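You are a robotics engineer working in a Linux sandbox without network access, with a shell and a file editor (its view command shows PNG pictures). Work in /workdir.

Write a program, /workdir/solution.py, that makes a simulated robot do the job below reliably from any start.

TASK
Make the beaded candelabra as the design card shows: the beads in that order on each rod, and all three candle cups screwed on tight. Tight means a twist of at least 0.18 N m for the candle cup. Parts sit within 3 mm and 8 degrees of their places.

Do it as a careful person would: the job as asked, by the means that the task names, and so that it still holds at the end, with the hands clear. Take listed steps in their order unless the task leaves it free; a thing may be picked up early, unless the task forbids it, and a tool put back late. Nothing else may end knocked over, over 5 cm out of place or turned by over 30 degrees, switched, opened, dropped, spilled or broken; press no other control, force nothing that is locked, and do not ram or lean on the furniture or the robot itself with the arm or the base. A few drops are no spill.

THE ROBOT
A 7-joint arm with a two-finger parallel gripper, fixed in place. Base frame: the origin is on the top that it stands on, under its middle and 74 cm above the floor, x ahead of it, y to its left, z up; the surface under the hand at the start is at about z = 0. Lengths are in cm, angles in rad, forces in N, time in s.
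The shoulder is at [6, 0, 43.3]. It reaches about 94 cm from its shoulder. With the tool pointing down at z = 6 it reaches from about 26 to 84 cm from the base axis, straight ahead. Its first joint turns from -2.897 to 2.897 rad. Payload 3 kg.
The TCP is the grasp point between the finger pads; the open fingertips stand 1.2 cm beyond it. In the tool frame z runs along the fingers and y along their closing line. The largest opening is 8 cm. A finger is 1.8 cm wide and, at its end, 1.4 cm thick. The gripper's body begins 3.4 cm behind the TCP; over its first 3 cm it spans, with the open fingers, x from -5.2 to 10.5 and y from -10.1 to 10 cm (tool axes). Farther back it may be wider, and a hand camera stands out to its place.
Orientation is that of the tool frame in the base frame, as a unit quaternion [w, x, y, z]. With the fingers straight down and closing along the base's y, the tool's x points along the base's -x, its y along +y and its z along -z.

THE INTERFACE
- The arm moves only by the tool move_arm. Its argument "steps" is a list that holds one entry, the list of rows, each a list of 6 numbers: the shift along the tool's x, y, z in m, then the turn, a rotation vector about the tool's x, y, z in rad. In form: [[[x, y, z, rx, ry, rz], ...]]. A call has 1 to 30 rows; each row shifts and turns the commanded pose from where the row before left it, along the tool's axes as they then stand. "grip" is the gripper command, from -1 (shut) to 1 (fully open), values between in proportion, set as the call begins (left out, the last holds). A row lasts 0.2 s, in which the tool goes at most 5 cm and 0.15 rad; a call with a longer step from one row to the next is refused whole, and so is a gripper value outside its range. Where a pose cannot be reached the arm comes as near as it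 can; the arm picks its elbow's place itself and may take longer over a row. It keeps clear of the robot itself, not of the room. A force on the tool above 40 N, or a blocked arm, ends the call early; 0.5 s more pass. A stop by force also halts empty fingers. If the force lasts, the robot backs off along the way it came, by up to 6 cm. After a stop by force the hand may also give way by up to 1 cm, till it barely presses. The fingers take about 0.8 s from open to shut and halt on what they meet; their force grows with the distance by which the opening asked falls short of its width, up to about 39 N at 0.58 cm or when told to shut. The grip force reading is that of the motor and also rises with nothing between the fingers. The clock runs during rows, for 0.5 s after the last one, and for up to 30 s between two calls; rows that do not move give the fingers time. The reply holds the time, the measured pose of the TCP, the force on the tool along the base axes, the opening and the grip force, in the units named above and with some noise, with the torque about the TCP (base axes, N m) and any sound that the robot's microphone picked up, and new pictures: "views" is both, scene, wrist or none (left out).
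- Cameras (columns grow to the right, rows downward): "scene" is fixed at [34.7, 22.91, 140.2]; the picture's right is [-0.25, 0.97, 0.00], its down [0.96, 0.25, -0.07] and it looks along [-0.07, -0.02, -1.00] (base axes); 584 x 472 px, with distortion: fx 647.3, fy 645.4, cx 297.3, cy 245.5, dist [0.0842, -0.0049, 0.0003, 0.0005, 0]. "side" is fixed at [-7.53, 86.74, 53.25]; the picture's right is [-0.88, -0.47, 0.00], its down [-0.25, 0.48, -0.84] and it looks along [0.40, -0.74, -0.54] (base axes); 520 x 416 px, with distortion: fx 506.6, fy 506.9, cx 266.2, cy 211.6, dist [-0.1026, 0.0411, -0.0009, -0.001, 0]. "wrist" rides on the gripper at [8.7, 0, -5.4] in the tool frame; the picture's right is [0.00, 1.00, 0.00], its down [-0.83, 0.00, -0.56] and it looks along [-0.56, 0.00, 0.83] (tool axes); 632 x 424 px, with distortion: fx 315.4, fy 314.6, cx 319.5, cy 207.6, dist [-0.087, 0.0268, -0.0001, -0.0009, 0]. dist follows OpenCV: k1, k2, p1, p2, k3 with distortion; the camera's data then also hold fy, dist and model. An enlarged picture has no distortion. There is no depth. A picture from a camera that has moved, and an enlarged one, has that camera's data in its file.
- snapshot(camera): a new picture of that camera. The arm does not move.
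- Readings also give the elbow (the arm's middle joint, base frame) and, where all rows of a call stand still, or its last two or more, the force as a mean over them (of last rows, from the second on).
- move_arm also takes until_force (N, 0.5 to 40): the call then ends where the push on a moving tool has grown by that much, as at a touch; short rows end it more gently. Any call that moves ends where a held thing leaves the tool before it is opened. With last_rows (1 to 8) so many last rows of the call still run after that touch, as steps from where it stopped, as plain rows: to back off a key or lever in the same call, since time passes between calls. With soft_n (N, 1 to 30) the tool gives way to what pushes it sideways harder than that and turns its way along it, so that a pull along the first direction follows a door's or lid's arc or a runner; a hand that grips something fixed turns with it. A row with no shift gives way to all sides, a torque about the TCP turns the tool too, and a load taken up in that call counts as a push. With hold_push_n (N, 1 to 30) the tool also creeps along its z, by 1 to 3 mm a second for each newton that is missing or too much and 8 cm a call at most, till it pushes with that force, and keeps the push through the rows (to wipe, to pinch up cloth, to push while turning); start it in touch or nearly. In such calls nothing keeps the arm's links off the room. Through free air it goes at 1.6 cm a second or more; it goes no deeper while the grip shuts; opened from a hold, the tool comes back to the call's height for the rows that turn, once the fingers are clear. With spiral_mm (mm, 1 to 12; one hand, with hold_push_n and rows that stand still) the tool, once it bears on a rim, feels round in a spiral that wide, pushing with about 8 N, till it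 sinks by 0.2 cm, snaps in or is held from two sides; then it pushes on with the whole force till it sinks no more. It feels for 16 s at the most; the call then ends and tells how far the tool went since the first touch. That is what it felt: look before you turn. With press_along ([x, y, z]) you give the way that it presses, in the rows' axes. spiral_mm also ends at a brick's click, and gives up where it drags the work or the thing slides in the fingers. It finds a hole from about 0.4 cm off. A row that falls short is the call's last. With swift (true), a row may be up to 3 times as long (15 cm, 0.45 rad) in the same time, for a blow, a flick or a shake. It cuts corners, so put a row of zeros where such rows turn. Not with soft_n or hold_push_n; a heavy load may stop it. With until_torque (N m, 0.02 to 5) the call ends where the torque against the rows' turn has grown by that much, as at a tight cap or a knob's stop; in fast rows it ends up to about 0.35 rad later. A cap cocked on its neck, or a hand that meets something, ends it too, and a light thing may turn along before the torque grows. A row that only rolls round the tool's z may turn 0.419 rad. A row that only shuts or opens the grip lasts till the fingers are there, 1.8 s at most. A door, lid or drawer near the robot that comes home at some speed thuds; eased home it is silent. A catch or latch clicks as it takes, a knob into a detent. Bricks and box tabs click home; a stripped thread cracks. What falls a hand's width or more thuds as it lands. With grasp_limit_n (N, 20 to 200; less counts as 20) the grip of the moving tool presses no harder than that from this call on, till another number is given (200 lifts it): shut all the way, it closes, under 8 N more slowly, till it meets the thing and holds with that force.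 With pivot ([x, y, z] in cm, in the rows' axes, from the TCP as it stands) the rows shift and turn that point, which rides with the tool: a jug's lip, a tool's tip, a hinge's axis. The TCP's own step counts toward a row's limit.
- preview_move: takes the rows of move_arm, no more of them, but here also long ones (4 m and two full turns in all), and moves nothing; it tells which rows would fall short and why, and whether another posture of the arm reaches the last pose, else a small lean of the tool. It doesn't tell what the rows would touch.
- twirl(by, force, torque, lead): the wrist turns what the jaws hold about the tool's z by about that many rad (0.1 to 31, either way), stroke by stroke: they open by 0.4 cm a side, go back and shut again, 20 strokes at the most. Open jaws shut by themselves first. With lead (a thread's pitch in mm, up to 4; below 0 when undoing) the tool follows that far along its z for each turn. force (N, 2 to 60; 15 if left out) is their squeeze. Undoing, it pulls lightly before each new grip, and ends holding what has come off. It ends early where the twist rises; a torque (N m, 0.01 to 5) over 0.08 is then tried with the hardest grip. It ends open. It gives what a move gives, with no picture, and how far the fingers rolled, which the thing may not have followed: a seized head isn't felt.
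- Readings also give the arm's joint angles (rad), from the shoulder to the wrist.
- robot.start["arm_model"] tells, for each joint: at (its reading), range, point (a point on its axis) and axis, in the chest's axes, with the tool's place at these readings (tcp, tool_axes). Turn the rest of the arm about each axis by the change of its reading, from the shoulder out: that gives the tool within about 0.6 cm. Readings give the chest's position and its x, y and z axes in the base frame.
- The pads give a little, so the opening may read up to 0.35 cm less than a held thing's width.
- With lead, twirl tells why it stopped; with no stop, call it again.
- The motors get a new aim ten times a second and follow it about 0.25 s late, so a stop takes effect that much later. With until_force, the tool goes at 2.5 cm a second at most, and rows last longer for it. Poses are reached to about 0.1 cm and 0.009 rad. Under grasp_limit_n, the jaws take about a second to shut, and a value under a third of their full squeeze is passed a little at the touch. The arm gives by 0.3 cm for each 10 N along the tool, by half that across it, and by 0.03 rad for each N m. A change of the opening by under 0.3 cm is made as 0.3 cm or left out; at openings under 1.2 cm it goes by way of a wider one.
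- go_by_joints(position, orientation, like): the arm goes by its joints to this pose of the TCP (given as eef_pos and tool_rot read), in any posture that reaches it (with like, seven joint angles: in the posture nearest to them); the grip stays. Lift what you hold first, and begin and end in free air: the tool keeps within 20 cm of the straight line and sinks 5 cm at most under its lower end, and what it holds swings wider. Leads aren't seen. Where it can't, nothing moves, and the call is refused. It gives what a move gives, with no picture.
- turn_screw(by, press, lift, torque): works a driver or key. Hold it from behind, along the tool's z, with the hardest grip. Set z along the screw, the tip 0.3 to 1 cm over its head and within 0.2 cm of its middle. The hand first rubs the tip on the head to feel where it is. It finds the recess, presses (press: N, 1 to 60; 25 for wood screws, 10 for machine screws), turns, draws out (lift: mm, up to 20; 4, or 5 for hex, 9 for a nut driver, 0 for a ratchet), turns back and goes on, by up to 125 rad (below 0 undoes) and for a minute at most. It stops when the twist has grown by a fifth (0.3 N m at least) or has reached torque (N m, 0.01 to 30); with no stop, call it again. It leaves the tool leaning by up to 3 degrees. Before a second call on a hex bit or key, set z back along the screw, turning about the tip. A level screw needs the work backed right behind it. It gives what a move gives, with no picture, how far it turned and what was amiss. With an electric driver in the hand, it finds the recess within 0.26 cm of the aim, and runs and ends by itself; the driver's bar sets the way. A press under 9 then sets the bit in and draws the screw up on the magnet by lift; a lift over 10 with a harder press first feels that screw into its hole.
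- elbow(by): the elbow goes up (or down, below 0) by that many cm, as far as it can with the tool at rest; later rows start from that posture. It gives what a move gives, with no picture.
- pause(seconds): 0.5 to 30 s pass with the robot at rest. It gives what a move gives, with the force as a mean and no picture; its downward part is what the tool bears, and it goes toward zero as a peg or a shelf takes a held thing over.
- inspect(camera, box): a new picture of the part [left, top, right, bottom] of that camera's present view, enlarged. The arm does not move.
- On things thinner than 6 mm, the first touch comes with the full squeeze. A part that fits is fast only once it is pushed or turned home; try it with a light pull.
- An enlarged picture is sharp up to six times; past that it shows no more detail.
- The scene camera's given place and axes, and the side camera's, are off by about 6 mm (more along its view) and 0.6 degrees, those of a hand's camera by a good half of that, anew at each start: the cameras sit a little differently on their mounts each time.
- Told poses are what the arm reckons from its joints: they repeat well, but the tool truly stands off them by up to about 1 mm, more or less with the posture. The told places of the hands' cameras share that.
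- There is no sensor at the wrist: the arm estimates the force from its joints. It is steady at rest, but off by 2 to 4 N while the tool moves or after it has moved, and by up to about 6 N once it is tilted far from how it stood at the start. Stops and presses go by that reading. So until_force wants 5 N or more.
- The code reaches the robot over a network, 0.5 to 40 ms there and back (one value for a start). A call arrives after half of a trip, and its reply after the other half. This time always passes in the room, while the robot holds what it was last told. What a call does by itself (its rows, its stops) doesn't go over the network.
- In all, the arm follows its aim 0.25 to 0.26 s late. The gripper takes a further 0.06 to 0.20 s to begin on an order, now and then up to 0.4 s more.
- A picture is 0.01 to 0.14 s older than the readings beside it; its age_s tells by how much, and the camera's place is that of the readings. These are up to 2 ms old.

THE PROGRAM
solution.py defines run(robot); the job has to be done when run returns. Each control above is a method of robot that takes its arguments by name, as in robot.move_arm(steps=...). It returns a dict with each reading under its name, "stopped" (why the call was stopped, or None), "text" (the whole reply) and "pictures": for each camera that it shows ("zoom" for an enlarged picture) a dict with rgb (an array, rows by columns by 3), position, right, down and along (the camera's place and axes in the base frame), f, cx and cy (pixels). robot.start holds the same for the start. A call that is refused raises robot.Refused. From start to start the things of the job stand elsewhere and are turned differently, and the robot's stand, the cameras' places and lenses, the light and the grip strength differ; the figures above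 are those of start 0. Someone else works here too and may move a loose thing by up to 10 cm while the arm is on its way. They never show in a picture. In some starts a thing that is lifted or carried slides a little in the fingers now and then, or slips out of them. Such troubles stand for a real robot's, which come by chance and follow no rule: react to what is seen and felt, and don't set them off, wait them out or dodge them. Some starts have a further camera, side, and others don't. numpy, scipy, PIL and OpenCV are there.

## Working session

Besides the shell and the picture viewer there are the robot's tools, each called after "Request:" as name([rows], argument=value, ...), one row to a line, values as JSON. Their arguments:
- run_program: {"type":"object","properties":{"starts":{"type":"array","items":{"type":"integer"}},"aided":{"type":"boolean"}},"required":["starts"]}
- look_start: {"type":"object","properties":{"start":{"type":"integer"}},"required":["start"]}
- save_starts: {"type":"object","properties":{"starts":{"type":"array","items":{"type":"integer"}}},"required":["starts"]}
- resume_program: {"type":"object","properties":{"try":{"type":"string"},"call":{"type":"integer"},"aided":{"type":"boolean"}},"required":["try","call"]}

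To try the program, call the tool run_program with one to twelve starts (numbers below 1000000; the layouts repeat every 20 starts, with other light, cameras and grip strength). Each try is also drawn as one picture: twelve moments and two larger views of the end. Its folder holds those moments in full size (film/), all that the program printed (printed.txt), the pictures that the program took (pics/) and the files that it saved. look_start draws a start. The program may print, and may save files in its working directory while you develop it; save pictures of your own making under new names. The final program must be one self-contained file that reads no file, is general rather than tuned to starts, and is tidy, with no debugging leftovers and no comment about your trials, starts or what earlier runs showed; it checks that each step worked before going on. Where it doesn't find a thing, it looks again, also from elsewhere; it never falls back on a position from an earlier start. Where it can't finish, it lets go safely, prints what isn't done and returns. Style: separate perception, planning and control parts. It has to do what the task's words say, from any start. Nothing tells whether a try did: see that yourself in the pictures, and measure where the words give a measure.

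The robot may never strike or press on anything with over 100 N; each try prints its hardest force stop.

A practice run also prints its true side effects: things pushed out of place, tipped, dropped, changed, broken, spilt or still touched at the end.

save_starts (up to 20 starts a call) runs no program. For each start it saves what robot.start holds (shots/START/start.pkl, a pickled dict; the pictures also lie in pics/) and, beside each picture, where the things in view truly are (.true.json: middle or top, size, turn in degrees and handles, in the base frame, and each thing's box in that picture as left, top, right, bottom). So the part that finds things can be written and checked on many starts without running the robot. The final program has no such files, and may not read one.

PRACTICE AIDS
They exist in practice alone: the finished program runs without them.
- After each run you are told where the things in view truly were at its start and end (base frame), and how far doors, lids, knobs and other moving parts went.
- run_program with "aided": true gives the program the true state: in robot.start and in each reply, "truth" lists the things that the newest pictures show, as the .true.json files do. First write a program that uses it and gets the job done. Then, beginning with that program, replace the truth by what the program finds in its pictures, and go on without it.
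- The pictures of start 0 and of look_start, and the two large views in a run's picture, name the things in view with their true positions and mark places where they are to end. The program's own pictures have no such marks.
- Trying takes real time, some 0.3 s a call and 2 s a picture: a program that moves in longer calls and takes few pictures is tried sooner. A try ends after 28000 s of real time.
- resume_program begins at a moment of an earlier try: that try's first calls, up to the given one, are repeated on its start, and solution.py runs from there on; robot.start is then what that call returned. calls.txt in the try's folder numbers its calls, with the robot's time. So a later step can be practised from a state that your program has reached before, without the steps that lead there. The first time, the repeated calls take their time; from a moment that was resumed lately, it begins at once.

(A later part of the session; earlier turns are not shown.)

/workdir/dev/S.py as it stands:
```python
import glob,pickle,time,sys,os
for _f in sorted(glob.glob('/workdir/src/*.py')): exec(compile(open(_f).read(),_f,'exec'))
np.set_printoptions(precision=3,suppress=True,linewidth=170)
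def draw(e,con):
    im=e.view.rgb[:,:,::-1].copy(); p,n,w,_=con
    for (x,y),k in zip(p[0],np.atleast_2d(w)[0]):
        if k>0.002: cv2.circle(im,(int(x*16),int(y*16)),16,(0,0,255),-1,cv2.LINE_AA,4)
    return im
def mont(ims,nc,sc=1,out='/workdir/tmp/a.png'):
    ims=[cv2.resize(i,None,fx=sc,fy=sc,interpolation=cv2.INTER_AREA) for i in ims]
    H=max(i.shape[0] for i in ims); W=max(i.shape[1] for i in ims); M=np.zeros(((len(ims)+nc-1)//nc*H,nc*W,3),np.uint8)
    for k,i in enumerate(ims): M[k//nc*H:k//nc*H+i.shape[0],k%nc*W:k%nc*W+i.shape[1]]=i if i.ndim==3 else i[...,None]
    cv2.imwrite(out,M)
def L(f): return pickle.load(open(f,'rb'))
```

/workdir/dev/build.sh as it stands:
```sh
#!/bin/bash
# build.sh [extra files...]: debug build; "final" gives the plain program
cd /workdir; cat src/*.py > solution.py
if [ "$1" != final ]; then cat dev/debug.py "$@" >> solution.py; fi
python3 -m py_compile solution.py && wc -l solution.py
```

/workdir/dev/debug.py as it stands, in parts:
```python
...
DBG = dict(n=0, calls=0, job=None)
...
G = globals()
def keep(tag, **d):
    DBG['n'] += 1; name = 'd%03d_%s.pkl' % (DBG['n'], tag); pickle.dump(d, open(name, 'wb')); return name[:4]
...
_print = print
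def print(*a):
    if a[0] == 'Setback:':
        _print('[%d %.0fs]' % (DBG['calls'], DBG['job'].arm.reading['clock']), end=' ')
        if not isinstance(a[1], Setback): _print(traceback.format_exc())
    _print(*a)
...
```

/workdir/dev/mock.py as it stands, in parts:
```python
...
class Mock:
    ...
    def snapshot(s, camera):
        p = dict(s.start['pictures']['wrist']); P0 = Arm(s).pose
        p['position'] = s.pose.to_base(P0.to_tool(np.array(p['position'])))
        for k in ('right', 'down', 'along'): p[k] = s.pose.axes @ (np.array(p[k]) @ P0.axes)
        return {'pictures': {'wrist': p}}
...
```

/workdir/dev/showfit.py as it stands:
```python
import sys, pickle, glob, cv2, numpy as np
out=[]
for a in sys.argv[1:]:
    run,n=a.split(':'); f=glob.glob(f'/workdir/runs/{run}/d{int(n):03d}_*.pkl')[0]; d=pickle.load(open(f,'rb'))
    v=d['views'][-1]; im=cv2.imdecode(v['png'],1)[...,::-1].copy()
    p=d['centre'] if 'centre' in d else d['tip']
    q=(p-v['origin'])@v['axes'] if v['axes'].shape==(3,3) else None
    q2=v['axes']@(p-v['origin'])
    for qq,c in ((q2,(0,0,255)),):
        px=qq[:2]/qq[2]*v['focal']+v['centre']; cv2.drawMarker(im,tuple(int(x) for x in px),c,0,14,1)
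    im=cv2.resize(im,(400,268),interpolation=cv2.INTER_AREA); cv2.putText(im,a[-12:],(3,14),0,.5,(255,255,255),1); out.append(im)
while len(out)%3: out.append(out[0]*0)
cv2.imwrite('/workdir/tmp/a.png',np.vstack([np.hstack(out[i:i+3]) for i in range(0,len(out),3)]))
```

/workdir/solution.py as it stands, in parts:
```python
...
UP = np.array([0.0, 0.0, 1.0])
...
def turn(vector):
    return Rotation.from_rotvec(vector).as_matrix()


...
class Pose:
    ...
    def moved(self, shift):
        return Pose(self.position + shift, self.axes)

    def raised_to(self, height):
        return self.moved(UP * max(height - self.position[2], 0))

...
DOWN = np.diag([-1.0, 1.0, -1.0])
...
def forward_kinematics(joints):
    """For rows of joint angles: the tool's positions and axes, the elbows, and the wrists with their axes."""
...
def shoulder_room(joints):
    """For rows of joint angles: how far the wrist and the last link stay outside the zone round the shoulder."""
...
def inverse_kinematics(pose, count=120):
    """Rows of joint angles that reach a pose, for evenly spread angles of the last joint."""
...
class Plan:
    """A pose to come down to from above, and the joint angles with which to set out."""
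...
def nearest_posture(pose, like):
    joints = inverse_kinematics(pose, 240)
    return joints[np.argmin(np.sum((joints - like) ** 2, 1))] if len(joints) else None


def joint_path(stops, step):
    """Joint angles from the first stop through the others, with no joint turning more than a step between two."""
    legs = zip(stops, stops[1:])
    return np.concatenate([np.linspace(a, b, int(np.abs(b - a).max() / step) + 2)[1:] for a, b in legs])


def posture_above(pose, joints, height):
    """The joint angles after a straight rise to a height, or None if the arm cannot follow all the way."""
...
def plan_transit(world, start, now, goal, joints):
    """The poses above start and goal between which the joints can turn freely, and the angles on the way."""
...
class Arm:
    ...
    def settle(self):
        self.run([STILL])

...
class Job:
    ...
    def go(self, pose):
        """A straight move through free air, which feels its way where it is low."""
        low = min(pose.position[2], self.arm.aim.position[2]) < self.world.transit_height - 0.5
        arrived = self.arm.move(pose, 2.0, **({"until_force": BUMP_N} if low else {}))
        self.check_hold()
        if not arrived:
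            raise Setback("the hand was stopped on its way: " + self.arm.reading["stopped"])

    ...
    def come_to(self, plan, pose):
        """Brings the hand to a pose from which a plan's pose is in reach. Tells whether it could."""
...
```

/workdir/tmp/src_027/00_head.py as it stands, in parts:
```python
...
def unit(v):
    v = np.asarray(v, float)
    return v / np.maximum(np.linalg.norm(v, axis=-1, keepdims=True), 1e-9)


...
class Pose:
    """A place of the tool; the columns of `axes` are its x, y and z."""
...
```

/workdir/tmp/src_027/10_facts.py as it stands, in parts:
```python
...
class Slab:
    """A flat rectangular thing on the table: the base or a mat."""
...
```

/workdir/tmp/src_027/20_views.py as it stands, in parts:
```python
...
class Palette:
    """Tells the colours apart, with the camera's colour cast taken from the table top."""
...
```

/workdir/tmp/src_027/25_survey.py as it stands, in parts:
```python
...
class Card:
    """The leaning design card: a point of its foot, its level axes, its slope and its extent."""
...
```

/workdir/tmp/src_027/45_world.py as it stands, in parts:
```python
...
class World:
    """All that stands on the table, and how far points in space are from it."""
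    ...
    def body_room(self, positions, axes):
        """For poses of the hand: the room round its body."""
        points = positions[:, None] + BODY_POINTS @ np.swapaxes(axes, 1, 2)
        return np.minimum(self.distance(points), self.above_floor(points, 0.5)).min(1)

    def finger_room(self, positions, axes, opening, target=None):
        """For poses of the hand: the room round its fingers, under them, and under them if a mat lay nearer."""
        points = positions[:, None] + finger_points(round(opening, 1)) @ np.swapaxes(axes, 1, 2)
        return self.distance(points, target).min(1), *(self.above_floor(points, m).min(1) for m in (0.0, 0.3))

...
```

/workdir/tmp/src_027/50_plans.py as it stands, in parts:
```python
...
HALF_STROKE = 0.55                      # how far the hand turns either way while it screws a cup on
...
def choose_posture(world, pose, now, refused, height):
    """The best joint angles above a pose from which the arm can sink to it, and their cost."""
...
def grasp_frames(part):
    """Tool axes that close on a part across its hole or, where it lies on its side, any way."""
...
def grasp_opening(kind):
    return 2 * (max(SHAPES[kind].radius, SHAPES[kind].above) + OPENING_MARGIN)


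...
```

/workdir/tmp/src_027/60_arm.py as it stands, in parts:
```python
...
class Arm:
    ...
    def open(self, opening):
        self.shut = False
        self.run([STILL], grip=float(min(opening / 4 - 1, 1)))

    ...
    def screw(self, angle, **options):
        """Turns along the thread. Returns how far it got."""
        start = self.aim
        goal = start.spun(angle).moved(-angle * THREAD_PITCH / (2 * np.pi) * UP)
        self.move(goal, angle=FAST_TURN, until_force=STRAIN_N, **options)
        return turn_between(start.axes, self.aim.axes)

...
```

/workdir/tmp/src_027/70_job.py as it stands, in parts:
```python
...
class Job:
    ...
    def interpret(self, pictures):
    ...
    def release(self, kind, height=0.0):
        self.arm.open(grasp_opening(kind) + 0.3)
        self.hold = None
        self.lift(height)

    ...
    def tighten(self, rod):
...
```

View /workdir/tmp/a.png

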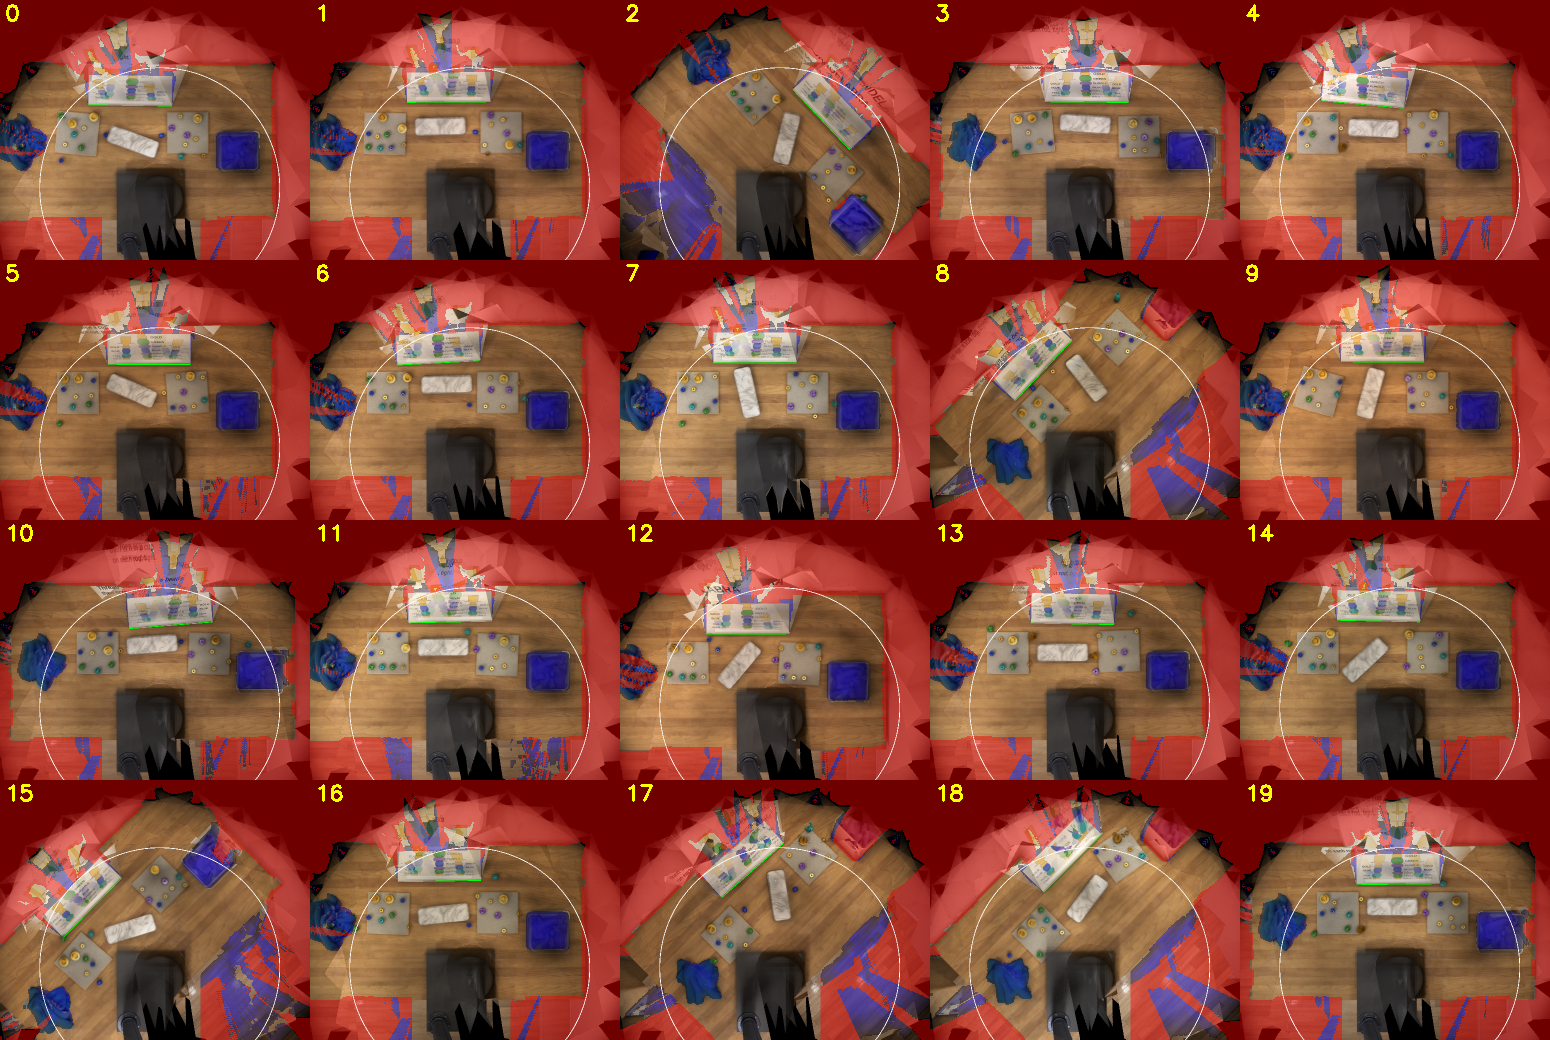

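```bash
cd /workdir && sed -n '811,846p' runs/027_start31/calls.txt | tr '\n' ';'; echo; ls tmp/x_*.py; cat tmp/x_slide.py; ls runs/027_start31/film; python3 - <<'E'
import sys; sys.path.insert(0,'/workdir/dev')
from S import *
for n in (112,113,114):
    d=L(glob.glob(f'/workdir/runs/027_start31/d{n}_*')[0]); print(n,d['pose'][0],np.degrees(np.arctan2(-d['pose'][1][0,1],d['pose'][1][1,1])))
E
python3 dev/showfit.py 027_start31:113 027_start31:114 027_start39:138 027_start33:159
```

```text
811 922.1 s move_arm;812 923.1 s move_arm;813 924.6 s move_arm;814 926.7 s move_arm;815 928.2 s move_arm;816 929.5 s move_arm;817 931.0 s move_arm;818 932.0 s move_arm;819 932.9 s move_arm;820 933.0 s preview_move;821 934.5 s move_arm;822 935.2 s move_arm;823 935.2 s inspect;824 935.4 s preview_move;825 936.7 s move_arm;826 940.3 s move_arm;827 941.6 s move_arm;828 943.1 s move_arm;829 946.1 s move_arm;830 947.0 s move_arm;831 948.9 s move_arm;832 950.2 s move_arm;833 953.0 s move_arm;834 954.7 s move_arm;835 956.5 s go_by_joints;836 958.3 s go_by_joints;837 960.0 s go_by_joints;838 961.8 s go_by_joints;839 961.8 s preview_move;840 963.0 s move_arm;841 963.8 s move_arm;842 963.8 s inspect;843 965.1 s move_arm;844 966.2 s move_arm;845 967.3 s move_arm;846 968.8 s go_by_joints;
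tmp/x_cup.py
tmp/x_cup2.py
tmp/x_cup3.py
tmp/x_exp.py
tmp/x_hop.py
tmp/x_roll.py
tmp/x_slide.py
tmp/x_survey.py
tmp/x_undo.py


def work(j):
    j.let_go(); j.survey(); b = j.world.base.centre
    near = lambda xy: min(j.world.parts, key=lambda p: np.linalg.norm(p.centre[:2] - xy))
    if abs(b[1] + 3.6) < 1 and b[0] < 33: todo = [((0, -24.5), 0), ((53.2, 13.4), 1)]
    elif abs(b[1] - 13.5) < 1: todo = [((24.2, -3), 0), ((27.9, 30.1), 1)]
    else: todo = [((17.5, 17.2), 0), ((69.7, -22), 0)]
    for xy, force in todo:
        try:
            p = near(xy); say('==== try', p)
            if force:
                j.study(p, np.zeros(9)); j.lift(); j.slide(p)
            j.pick(p, np.zeros(9)); j.examine_hold(); j.set_down()
        except Setback as e:
            print('Setback:', e); j.let_go()
Job.work = work
00_0s.png
01_48s.png
02_110s.png
03_190s.png
04_297s.png
05_453s.png
06_658s.png
07_810s.png
08_998s.png
09_1293s.png
10_1590s.png
11_1922s.png
112 [35.28  3.2  15.84] -74.93953287321568
113 [36.51  4.52 17.35] -79.8579441697809
114 [36.5   4.49 17.42] -80.02214111182322
```

View /workdir/tmp/a.png

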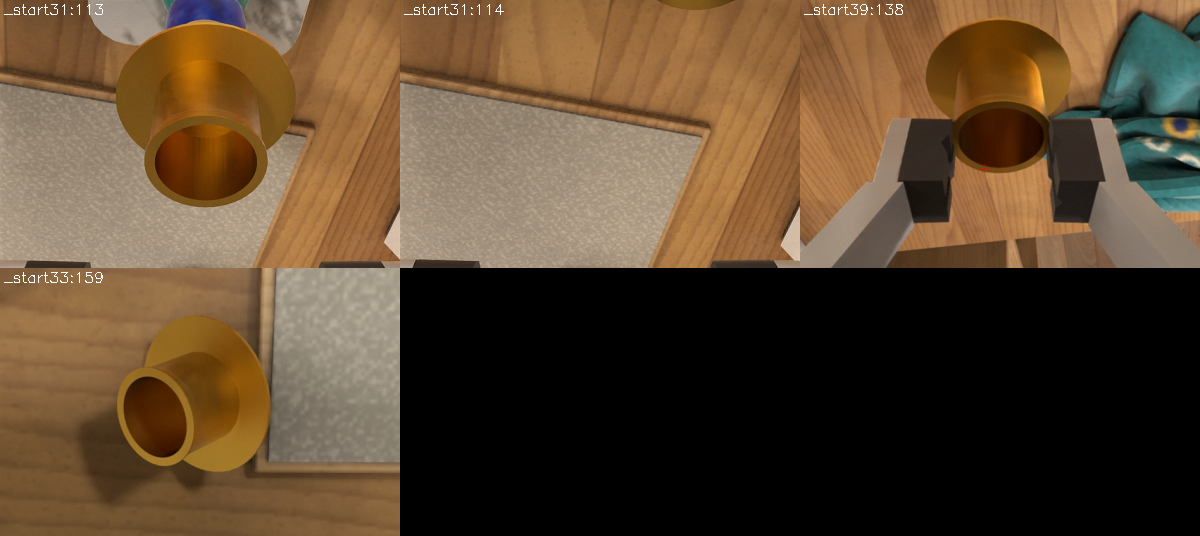

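```bash
cd /workdir && python3 - <<'E'
import sys,zlib,base64; sys.path.insert(0,'/workdir/dev')
from S import *
import S
class R: start=dict(tool_rot=[0,0,1,0],eef_pos=[0,0,0])
j=Job(R); keep={}
mc=S.map_clutter
def spy(*a): keep['c']=mc(*a); return keep['c']
S.map_clutter=spy
w=j.interpret(L('/workdir/runs/027_start31/d001_survey.pkl')['pics'])
d=dict(base=vars(w.base),mats=[vars(m) for m in w.mats],card=vars(w.card),c=keep['c'].astype(np.uint8),mount=j.camera.mount,cast=j.camera.palette.cast,tips=[r.tip for r in j.rods])
blob=base64.b64encode(zlib.compress(pickle.dumps(d))).decode(); print(len(blob),d['tips'])
open('tmp/x_31.py','w').write(f'BLOB="{blob}"\n'+'''
import zlib, base64
def work(j):
    d = pickle.loads(zlib.decompress(base64.b64decode(BLOB))); arm = j.arm
    j.camera.mount = d['mount']; j.camera.palette = Palette.__new__(Palette); j.camera.palette.cast = d['cast']
    for r, t in zip(j.rods, d['tips']): r.tip[:] = t; r.beads = len(r.design)
    j.world = World(Slab(**d['base']), [Slab(**m) for m in d['mats']], Card(**d['card']), d['c'].astype(np.float32), [], j.rods)
    real = arm.robot.r
    class Log:
        Refused = real.Refused
        def __getattr__(s, n):
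            def f(**k):
                r = getattr(real, n)(**k); DBG['calls'] += 1
                if n in ('move_arm', 'go_by_joints'):
                    t = [x for x in real.snapshot(camera='scene').get('truth', []) if 'base' in x['name']]
                    _print(n, np.round(k.get('position', 0), 1), np.round(k.get('like', 0), 2), r['clock'], r['eef_pos'], r['joint angles'], r['ft_force'], r['finger_gap'], r['stopped'], [x.get('middle') for x in t])
                return r
            return f
    arm.robot = Log()
    j.camera.last, j.camera.last_pose = real.snapshot(camera='wrist')['pictures']['wrist'], arm.pose
    _print(real.start['joint angles'], real.start['eef_pos'])
    rod = j.rods[0]; rod.tip[:2] = 36.43, 4.61; rod.has_cup = True; arm.shut = True
    rod.turned += arm.screw(HALF_STROKE)
    j.release('cup', rod.tip[2] + 6)
    G['MOST_STROKES'] = 3
    try: j.tighten(rod)
    except Setback as e: print('Setback:', e)
Job.work = work
''')
E
bash dev/build.sh tmp/x_31.py
```

```text
9276 [array([36.253,  4.552, 10.4  ]), array([36.253, 13.052, 15.1  ]), array([36.254, 21.552, 10.4  ])]
2075 solution.py
```

Request:
resume_program(try="027_start31", call=814, aided=true)

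```text
start 31: the program ran to its end; ended at 969 s after 61 calls; force stops 0; side effects: none; picture: runs/028_start31/film.png
truly, at the start (base frame, cm): candelabra base middle [36.3, 13.2, 7.5], turned 90.0 degrees; spacer bead middle [33.7, 44.0, 1.3], turned -24.0 degrees; round bead middle [26.5, 43.6, 2.1], turned 130.0 degrees; barrel bead middle [33.0, 48.8, 2.1], turned 170.0 degrees; spacer bead middle [26.5, 33.2, 1.3], turned -150.0 degrees; spacer bead middle [26.9, -17.3, 1.3], turned 40.0 degrees; round bead middle [44.0, 1.0, 1.3], turned -172.0 degrees; barrel bead middle [26.0, -5.8, 2.1], turned 167.0 degrees; spacer bead middle [31.6, -12.9, 1.3], turned -163.0 degrees; spacer bead middle [35.6, -21.8, 1.3], turned -90.0 degrees; round bead middle [26.5, 48.8, 2.1], turned 130.0 degrees; disc bead middle [35.4, -3.3, 1.1], turned 71.0 degrees; barrel bead middle [42.4, 35.3, 2.1], turned -21.0 degrees; disc bead middle [42.0, -11.1, 1.4], turned -40.0 degrees; round bead middle [26.5, 38.4, 2.1], turned -70.0 degrees; spacer bead middle [25.7, -11.0, 1.3], turned -33.0 degrees
truly, at the end (base frame, cm): candelabra base middle [36.3, 13.0, 7.5], turned 90.0 degrees; spacer bead middle [36.3, 13.0, 3.0], turned 102.0 degrees; round bead middle [36.3, 21.4, 4.8], turned 95.0 degrees; barrel bead middle [36.3, 13.0, 8.4], turned 38.0 degrees; spacer bead middle [36.4, 4.5, 3.1], turned -152.0 degrees; spacer bead middle [36.3, 21.4, 9.1], turned -138.0 degrees; round bead middle [36.4, 4.5, 4.8], turned 128.0 degrees; barrel bead middle [36.4, 4.5, 7.3], turned 161.0 degrees; spacer bead middle [36.3, 21.5, 3.1], turned 138.0 degrees; spacer bead middle [36.3, 12.9, 13.7], turned 42.0 degrees; round bead middle [36.3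, 13.0, 12.0], turned 45.0 degrees; disc bead middle [36.3, 12.9, 6.5], turned 97.0 degrees; barrel bead middle [36.2, 21.5, 7.3], turned 44.0 degrees; disc bead middle [36.3, 13.0, 10.2], turned -180.0 degrees; round bead middle [36.3, 12.9, 4.7], turned -49.0 degrees; spacer bead middle [36.3, 4.4, 9.1], turned -108.0 degrees
0.  -0.7] F ([-2.0, 1.0, -0.6], 0.11, 17.7, '')
[31 966s] Setback: the first outer cup does not get tight
move_arm 0 0 967.4 [36.36, 4.42, 22.13] [0.201, -0.232, -0.072, 3.018, -0.049, 0.356, -0.665] [1.0, 2.0, -2.7] 3.45 None [None]
move_arm 0 0 968.6 [36.39, 4.45, 30.09] [0.195, -0.546, -0.063, 2.979, -0.051, 0.707, -0.661] [1.3, 1.5, -1.3] 3.45 None [None]
Not done: the cup of the first outer rod is not tight; the cup of the middle rod is not on; the cup of the second outer rod is not on
                                                                                                                                                                                                                                                                                                                                                                                                                                                                                                                                                                                                                                                                                                                                                                                                                                                                                                                                                                                                                                                                                                                                                                                                                                                                                                                                                                                                                                                                                                                                                                                                                                      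                                                                                                                                                                                                                                                                                                                                                                                                                                          END
```

```bash
cd /workdir; cut -c1-250 runs/028_start31/printed.txt | head -50
```

```text
[-0.419, 0.267, 0.588, 2.892, 0.658, 0.065, 0.805] [36.41, 4.61, 12.72]
move_arm 0 0 928.9 [36.4, 4.52, 12.73] [-0.576, 0.339, 0.796, 2.885, 0.955, -0.082, 0.935] [0.5, 0.1, -6.6] 2.52 stopped in row 4: the force on the tool changed by as much as was asked; the commanded pose now lies on the row's line, as far along as t
move_arm 0 0 931.1 [36.49, 4.43, 12.73] [-0.559, 0.335, 0.778, 2.883, 0.951, -0.08, 0.942] [1.7, 0.4, -0.6] 3.74 None [None]
move_arm 0 0 932.7 [36.44, 4.51, 15.17] [-0.534, 0.171, 0.784, 2.92, 0.956, 0.054, 0.993] [1.3, 1.3, -3.1] 3.74 None [None]
move_arm 0 0 933.7 [36.43, 4.56, 18.97] [-0.515, -0.086, 0.787, 2.96, 0.935, 0.276, 1.073] [0.9, 1.3, -1.4] 3.74 None [None]
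move_arm 0 0 934.5 [36.45, 4.55, 19.02] [-0.515, -0.087, 0.787, 2.958, 0.935, 0.279, 1.073] [1.2, 1.1, -1.6] 3.74 None [None]
[5 934s] plan_turning [36.43  4.61 12.94] yaw 80 pitch 0 roll 0 cost 1.2 q [ 0.2 -0.1 -0.   3.  -0.   0.2 -1.2] 0.1s
move_arm 0 0 935.3 [36.45, 4.55, 19.01] [-0.515, -0.087, 0.787, 2.958, 0.935, 0.279, 1.073] [1.1, 1.0, -1.6] 3.74 None [None]
go_by_joints [36.8  4.2 19.2] [-0.3  -0.09  0.53  2.97  0.63  0.26  0.3 ] 937.1 [36.75, 4.25, 19.19] [-0.353, -0.087, 0.592, 2.974, 0.637, 0.257, 0.29] [2.1, -0.3, -1.3] 3.74 None [None]
go_by_joints [36.8  4.3 19.3] [-0.09 -0.09  0.28  2.99  0.32  0.24 -0.48] 938.9 [36.79, 4.26, 19.24] [-0.119, -0.086, 0.314, 2.988, 0.328, 0.244, -0.485] [1.9, 0.6, -1.1] 3.74 None [None]
go_by_joints [36.4  4.6 19.1] [ 0.13 -0.08  0.03  3.01  0.01  0.22 -1.25] 940.8 [36.39, 4.62, 19.12] [0.08, -0.087, 0.079, 3.007, 0.026, 0.223, -1.264] [2.7, 1.3, 0.7] 3.74 None [None]
move_arm 0 0 942.0 [36.41, 4.66, 17.45] [0.072, -0.002, 0.08, 2.995, -0.003, 0.15, -1.239] [2.5, -0.1, 1.1] 3.74 None [None]
move_arm 0 0 942.8 [36.4, 4.66, 17.46] [0.072, -0.003, 0.08, 2.997, -0.002, 0.15, -1.239] [2.5, -0.1, 1.1] 3.74 None [None]
[13 943s] d001 fit cup n1 c [36.39  4.39 12.2 ] d [-0.04 -0.22  0.01] ax [-0.   -0.01  1.  ] sc 3.18 0.1s
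move_arm 0 0 944.4 [36.42, 4.39, 15.97] [0.068, 0.072, 0.058, 2.985, -0.054, 0.087, -1.213] [2.1, 1.7, 0.7] 3.74 None [None]
move_arm 0 0 948.2 [36.37, 4.42, 12.85] [0.134, 0.225, -0.019, 2.951, -0.103, -0.035, -1.173] [2.5, 1.2, 0.5] 3.74 None [None]
[16 948s] creep True left [-0.02  0.02 -0.1 ] of 0.00 F [2.5, 1.2, 0.5] tilt 0.004
move_arm 0 0 949.6 [36.38, 4.38, 12.87] [0.112, 0.229, -0.066, 2.941, -0.374, -0.03, -1.529] [2.6, 0.5, 0.1] 3.74 None [None]
move_arm 0 0 951.1 [36.41, 4.39, 12.87] [0.112, 0.229, -0.066, 2.941, -0.374, -0.03, -1.527] [2.0, 0.0, 1.3] 2.49 None [None]
move_arm 0 0 953.3 [36.33, 4.41, 12.85] [0.164, 0.225, 0.012, 2.951, 0.112, -0.03, -0.782] [0.4, 1.1, 0.9] 2.49 None [None]
move_arm 0 0 954.3 [36.33, 4.41, 12.85] [0.164, 0.225, 0.012, 2.951, 0.112, -0.03, -0.782] [0.7, 0.5, 0.9] 3.48 None [None]
[20 954s] stroke 1.5 False False [36.38  4.42 12.92] [ 0.2  0.2  0.   3.   0.1 -0.  -0.8] F ([0.4, 1.1, 0.9], -0.05, 20.4, '')
move_arm 0 0 956.5 [36.38, 4.38, 12.9] [0.084, 0.229, -0.054, 2.937, -0.422, -0.024, -1.497] [0.7, 1.8, -0.2] 3.48 None [None]
move_arm 0 0 957.9 [36.41, 4.39, 12.9] [0.082, 0.229, -0.052, 2.937, -0.421, -0.024, -1.496] [1.0, 1.7, -0.9] 2.52 None [None]
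move_arm 0 0 959.1 [36.39, 4.39, 12.9] [0.103, 0.225, -0.045, 2.944, -0.318, -0.028, -1.33] [1.1, 0.0, 1.2] 2.52 stopped in row 4: the torque grew by the amount asked; the commanded pose is now the measured one [None]
move_arm 0 0 960.1 [36.39, 4.39, 12.9] [0.103, 0.227, -0.045, 2.944, -0.318, -0.028, -1.33] [1.2, 0.5, 0.7] 3.51 None [None]
[25 960s] stroke 1.7 False False [36.39  4.42 12.92] [ 0.1  0.2 -0.   2.9 -0.3 -0.  -1.3] F ([1.1, 0.0, 1.2], -0.03, 18.7, ' the torque grew b')
move_arm 0 0 961.1 [36.41, 4.4, 12.95] [0.087, 0.229, -0.059, 2.936, -0.435, -0.024, -1.484] [0.4, 1.1, -1.1] 3.51 None [None]
move_arm 0 0 962.5 [36.41, 4.4, 12.94] [0.087, 0.229, -0.059, 2.936, -0.435, -0.024, -1.484] [1.1, 1.7, -1.2] 2.46 None [None]
move_arm 0 0 965.0 [36.34, 4.41, 12.91] [0.159, 0.222, 0.003, 2.953, 0.054, -0.03, -0.737] [-2.0, 1.0, -0.6] 2.46 None [None]
move_arm 0 0 966.0 [36.45, 4.43, 12.89] [0.159, 0.223, 0.002, 2.95, 0.056, -0.028, -0.737] [0.0, 1.7, -1.6] 3.45 None [None]
[30 966s] stroke 2.8 False False [36.33  4.41 12.92] [ 0.2  0.2  0.   3.   0.1 -0.  -0.7] F ([-2.0, 1.0, -0.6], 0.11, 17.7, '')
[31 966s] Setback: the first outer cup does not get tight
move_arm 0 0 967.4 [36.36, 4.42, 22.13] [0.201, -0.232, -0.072, 3.018, -0.049, 0.356, -0.665] [1.0, 2.0, -2.7] 3.45 None [None]
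move_arm 0 0 968.6 [36.39, 4.45, 30.09] [0.195, -0.546, -0.063, 2.979, -0.051, 0.707, -0.661] [1.3, 1.5, -1.3] 3.45 None [None]
Not done: the cup of the first outer rod is not tight; the cup of the middle rod is not on; the cup of the second outer rod is not on
                                                                                                                                                                                                                                                          
```

```bash
cd /workdir && bash dev/build.sh final && cd dev && cat > t17.py <<'E'
from S import *
import S
class R: start=dict(tool_rot=[0,0,1,0],eef_pos=[0,0,0])
def world_of(run,k):
    f=f'/workdir/tmp/W_{run}_{k}.pkl'
    if not os.path.exists(f):
        j=Job(R); keep={}; mc=S.map_clutter
        def spy(*a): keep['c']=mc(*a); return keep['c']
        S.map_clutter=spy; w=j.interpret(L(sorted(glob.glob(f'/workdir/runs/{run}/d*_survey.pkl'))[k])['pics']); S.map_clutter=mc
        pickle.dump((w.base,w.mats,w.card,keep['c'],w.parts,w.rods),open(f,'wb'))
    return World(*L(f))
if __name__=='__main__':
  for run,c,ax in (('027_start33',[41.57,28.36,2.3],[0.09,-0.6,0.79]),('027_start39',[25.08,18.84,2.3],[0,-.63,.78])):
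    w=world_of(run,-1)
    for r in w.rods: r.beads=len(r.design); r.has_cup=r.name!='middle'
    p=min(w.parts,key=lambda p:np.linalg.norm(p.centre-c)); w.parts=[p]; p.centre=np.array(c); p.axis=unit(ax)
    A=grasp_frames(p); held=p.axis@A; pitch=np.degrees(np.arctan2(held[:,0],-held[:,2]))
    P=p.centre+.6*p.axis+0*A[:,0]; body=w.body_room(P,A); fr=w.finger_room(P,A,grasp_opening('cup'),p)
    ok=(body>.3)&(fr[0]>.08)&(fr[1]>.08)
    print(run,[r.tip for r in w.rods],len(A),ok.sum())
    for lo in range(0,80,10):
        m=(np.abs(pitch)>=lo)&(np.abs(pitch)<lo+10)
        if m.any(): print(lo,m.sum(),(m&ok).sum(),'best body %.1f'%body[m].max(),'ik',sum(choose_posture(w,Pose(P[i],A[i]),np.zeros(7),[],0)[1]<99 for i in np.flatnonzero(m&ok)[:40]))
E
python3 t17.py
```

```text
1966 solution.py
027_start33 [array([33.485,  5.062, 10.4  ]), array([33.375, 13.561, 15.1  ]), array([33.264, 22.061, 10.4  ])] 912 19
0 190 0 best body -1.3 ik 0
10 152 0 best body -1.2 ik 0
20 100 0 best body -0.9 ik 0
30 76 0 best body -0.4 ik 0
40 76 0 best body -0.0 ik 0
50 76 2 best body 0.4 ik 2
60 76 3 best body 0.8 ik 3
70 76 6 best body 0.9 ik 6
027_start39 [array([36.   , -4.822, 10.4  ]), array([36.119,  3.677, 15.1  ]), array([36.239, 12.176, 10.4  ])] 912 17
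0 190 0 best body -0.1 ik 0
10 152 0 best body -0.6 ik 0
20 96 0 best body -0.2 ik 0
30 76 0 best body -0.1 ik 0
40 76 0 best body 0.1 ik 0
50 76 2 best body 0.3 ik 2
60 76 6 best body 0.7 ik 6
70 76 6 best body 0.8 ik 6
```

```bash
cd /workdir && f=$(ls shots/3/pics/*scene*.true.json | head -1); head -c 600 $f; echo; python3 - <<'E'
s=open('/workdir/tmp/x_31.py').read()
a=s.index("    rod = j.rods[0]"); b=s.index("Job.work = work")
s=s[:a]+'''    rod = j.rods[0]; rod.tip[:2] = 36.59, 4.51; rod.has_cup = True; rod.turned = 1.5
    j.go(arm.aim.moved(3.5 * UP)); arm.open(3.8)
    pose = Pose(np.array([36.59, 4.51, 12.93]), turn(UP * np.radians(-80)) @ DOWN)
    q = nearest_posture(pose.raised_to(19.1), np.array([-0.7, -0.1, 1., 3., 0.4, 0.2, 1.3]))
    _print(q, j.come_to(Plan(pose, q), pose.moved(4.5 * UP)))
    arm.settle()
'''+s[b:]
s=s.replace("[x.get('middle') for x in t]","[{k: v for k, v in x.items() if k != 'box'} for x in t]")
open('/workdir/tmp/x_31b.py','w').write(s)
E
cat tmp/src_027/*.py dev/debug.py tmp/x_31b.py > solution.py; python3 -m py_compile solution.py; cat > dev/t18.py <<'E'
from t17 import *
w=world_of('027_start31',0); w.parts=[]
for r in w.rods: r.beads=len(r.design)
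w.rods[0].has_cup=True
s=Pose(np.array([36.5,4.55,16.45]),turn(UP*np.radians(-111.5))@DOWN); now=nearest_posture(s,np.array([.2,.05,0,3,.2,.1,2.])); print(now)
g=Pose(np.array([36.59,4.51,17.43]),turn(UP*np.radians(-80))@DOWN); q=nearest_posture(g.raised_to(19.1),np.array([-0.7,-0.1,1.,3.,0.4,0.2,1.3])); print(q)
t=time.time(); f,l,st=plan_transit(w,s,now,g,q); print(f.position,l.position,st,time.time()-t)
q1=posture_above(s,now,f.position[2]); print(q1,shoulder_room(q1[None])); p=joint_path([q1,*st],.8); print(np.hstack([p,forward_kinematics(p)[0]]))
J=inverse_kinematics(f,40); print(np.column_stack([J,shoulder_room(J)]))
E
cd dev; python3 t18.py
```

```text
{"time_s": 0.0, "things": [{"name": "candelabra base", "centre": [37.9, 2.2, 7.5], "size": [25.0, 8.4, 15.1], "yaw": 86.0, "tilt": 0, "foot_top_z": [0.0, 15.1], "box": [326, 187, 379, 306]}, {"name": "spacer bead", "centre": [33.6, 30.8, 1.3], "size": [2.3, 2.3, 0.9], "yaw": -20.0, "tilt": 0, "foot_top_z": [0.8, 1.7], "box": [336, 115, 346, 125]}, {"name": "round bead", "centre": [26.5, 30.6, 2.1], "size": [3.0, 3.0, 2.5], "yaw": 135.0, "tilt": 0, "foot_top_z": [0.8, 3.3], "box": [303, 110, 316, 123]}, {"name": "barrel bead", "centre": [29.0, 42.5, 1.3], "size": [2.4, 2.4, 2.6], "yaw": -27.0, 
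[ 0.295  0.049 -0.129  2.987  0.06   0.106  2.053]
[-0.678 -0.119  0.951  2.988  0.414  0.243  1.263]
[36.5   4.55 19.1 ] [36.59  4.51 19.1 ] [array([-0.678, -0.119,  0.951,  2.988,  0.414,  0.243,  1.263])] 0.004671812057495117
[ 0.007 -0.084  0.16   3.004  0.061  0.22   2.053] [6.697]
[[-0.678 -0.119  0.951  2.988  0.414  0.243  1.263 36.59   4.51  19.1  ]]
[[ 1.069  0.48  -1.128  2.555 -2.233 -0.558 -2.033 12.744]
 [ 0.961  0.411 -0.996  2.527 -2.379 -0.507 -1.886 13.39 ]
 [ 0.843  0.362 -0.851  2.503 -2.518 -0.473 -1.74  13.977]
 [ 0.713  0.326 -0.691  2.483 -2.654 -0.45  -1.593 14.673]
 [ 0.572  0.301 -0.518  2.467 -2.786 -0.435 -1.446 15.474]
 [-0.212  0.292  0.44   2.462  2.843 -0.43  -0.712 15.849]
 [-0.357  0.314  0.618  2.476  2.711 -0.443 -0.565 15.006]
 [-0.492  0.345  0.783  2.494  2.577 -0.462 -0.419 14.263]
 [-0.615  0.388  0.935  2.516  2.44  -0.491 -0.272 13.63 ]
 [-0.727  0.447  1.073  2.543  2.297 -0.533 -0.125 13.102]
 [ 2.128  1.702 -1.42   2.876  1.751  1.658  1.196  1.376]
 [-2.073 -0.48   2.014  2.555 -2.233 -0.558 -2.033 12.744]
 [-2.181 -0.411  2.145  2.527 -2.379 -0.507 -1.886 13.39 ]
 [-2.299 -0.362  2.291  2.503 -2.518 -0.473 -1.74  13.977]
 [-2.429 -0.326  2.451  2.483 -2.654 -0.45  -1.593 14.673]
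 [-2.569 -0.301  2.624  2.467 -2.786 -0.435 -1.446 15.474]
 [ 2.784 -0.314 -2.524  2.476  2.711 -0.443 -0.565 15.006]
 [ 2.65  -0.345 -2.358  2.494  2.577 -0.462 -0.419 14.263]
 [ 2.527 -0.388 -2.206  2.516  2.44  -0.491 -0.272 13.63 ]
 [ 2.414 -0.447 -2.069  2.543  2.297 -0.533 -0.125 13.102]
 [-1.014 -1.702  1.722  2.876  1.751  1.658  1.196  1.376]
 [-1.749  0.353  1.614  2.924 -1.01   0.42  -3.501  0.58 ]
 [-1.724  0.593  1.533  2.891 -1.251  0.628 -3.354  0.944]
 [ 2.031  0.821 -1.505  2.876  1.391  0.836  1.196  1.231]
 [ 2.028  0.433 -1.574  2.91   1.108  0.488  1.343  0.682]
 [ 2.084  0.276 -1.682  2.941  0.886  0.357  1.49   0.601]
 [ 2.206  0.186 -1.858  2.967  0.673  0.288  1.637  1.185]
 [ 2.419  0.129 -2.131  2.987  0.459  0.248  1.783  2.737]
 [ 2.761  0.096 -2.537  2.999  0.243  0.228  1.93   5.285]
 [ 1.393 -0.353 -1.528  2.924 -1.01   0.42  -3.501  0.58 ]
 [ 1.418 -0.593 -1.609  2.891 -1.251  0.628 -3.354  0.944]
 [-1.111 -0.821  1.636  2.876  1.391  0.836  1.196  1.231]
 [-1.114 -0.433  1.568  2.91   1.108  0.488  1.343  0.682]
 [-1.057 -0.276  1.459  2.941  0.886  0.357  1.49   0.601]
 [-0.936 -0.186  1.284  2.967  0.673  0.288  1.637  1.185]
 [-0.722 -0.129  1.01   2.987  0.459  0.248  1.783  2.737]
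 [-0.381 -0.096  0.604  2.999  0.243  0.228  1.93   5.285]]
```

```bash
cd /workdir && ls src dev tmp | head -120 && wc -l src/*.py && cat dev/build.sh
```

```text
dev:
S.py
build.sh
cal.pkl
cal.py
col.py
d001_survey.pkl
debug.py
digest.py
ed.py
fchk.py
fchk2.py
geo.py
kin.py
lg.sh
lib0.py
lib1.py
m.py
mall.sh
mk.sh
mock.py
mounts.pkl
ortho.py
showfit.py
showw.py
sv.py
t1.py
t10.py
t11.py
t12.py
t13.py
t14.py
t15.py
t16.py
t17.py
t18.py
t2.py
t3.py
t4.py
t5.py
t6.py
t7.py
t8.py
t9.py
worlds.py

src:
00_head.py
10_facts.py
20_views.py
25_survey.py
30_fit.py
40_arm_model.py
45_world.py
50_plans.py
60_arm.py
70_job.py

tmp:
W_027_start31_0.pkl
W_027_start33_-1.pkl
W_027_start39_-1.pkl
a.png
b.png
e1.py
e2.py
e3.py
e4.py
e5.py
m2.txt
m4.txt
m_0.txt
m_13.txt
m_15.txt
m_16.txt
m_17.txt
m_18.txt
m_2.txt
m_4.txt
m_6.txt
m_8.txt
m_scene_0.png
m_scene_12.png
m_scene_18.png
m_scene_6.png
m_side_0.png
m_side_12.png
m_side_18.png
m_side_6.png
m_wrist_0.png
m_wrist_12.png
m_wrist_18.png
m_wrist_6.png
ma.txt
mb.txt
mont.py
src_023
src_027
truth.py
w0.pkl
w1.pkl
w10.pkl
w11.pkl
w12.pkl
w13.pkl
w14.pkl
w15.pkl
w16.pkl
w17.pkl
w18.pkl
w19.pkl
w2.pkl
w3.pkl
w4.pkl
w5.pkl
w6.pkl
w7.pkl
w8.pkl
w9.pkl
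x.py
   85 src/00_head.py
  121 src/10_facts.py
   82 src/20_views.py
  251 src/25_survey.py
  193 src/30_fit.py
   94 src/40_arm_model.py
  110 src/45_world.py
  370 src/50_plans.py
  166 src/60_arm.py
  494 src/70_job.py
 1966 total
#!/bin/bash
# build.sh [extra files...]: debug build; "final" gives the plain program
cd /workdir; cat src/*.py > solution.py
if [ "$1" != final ]; then cat dev/debug.py "$@" >> solution.py; fi
python3 -m py_compile solution.py && wc -l solution.py
```

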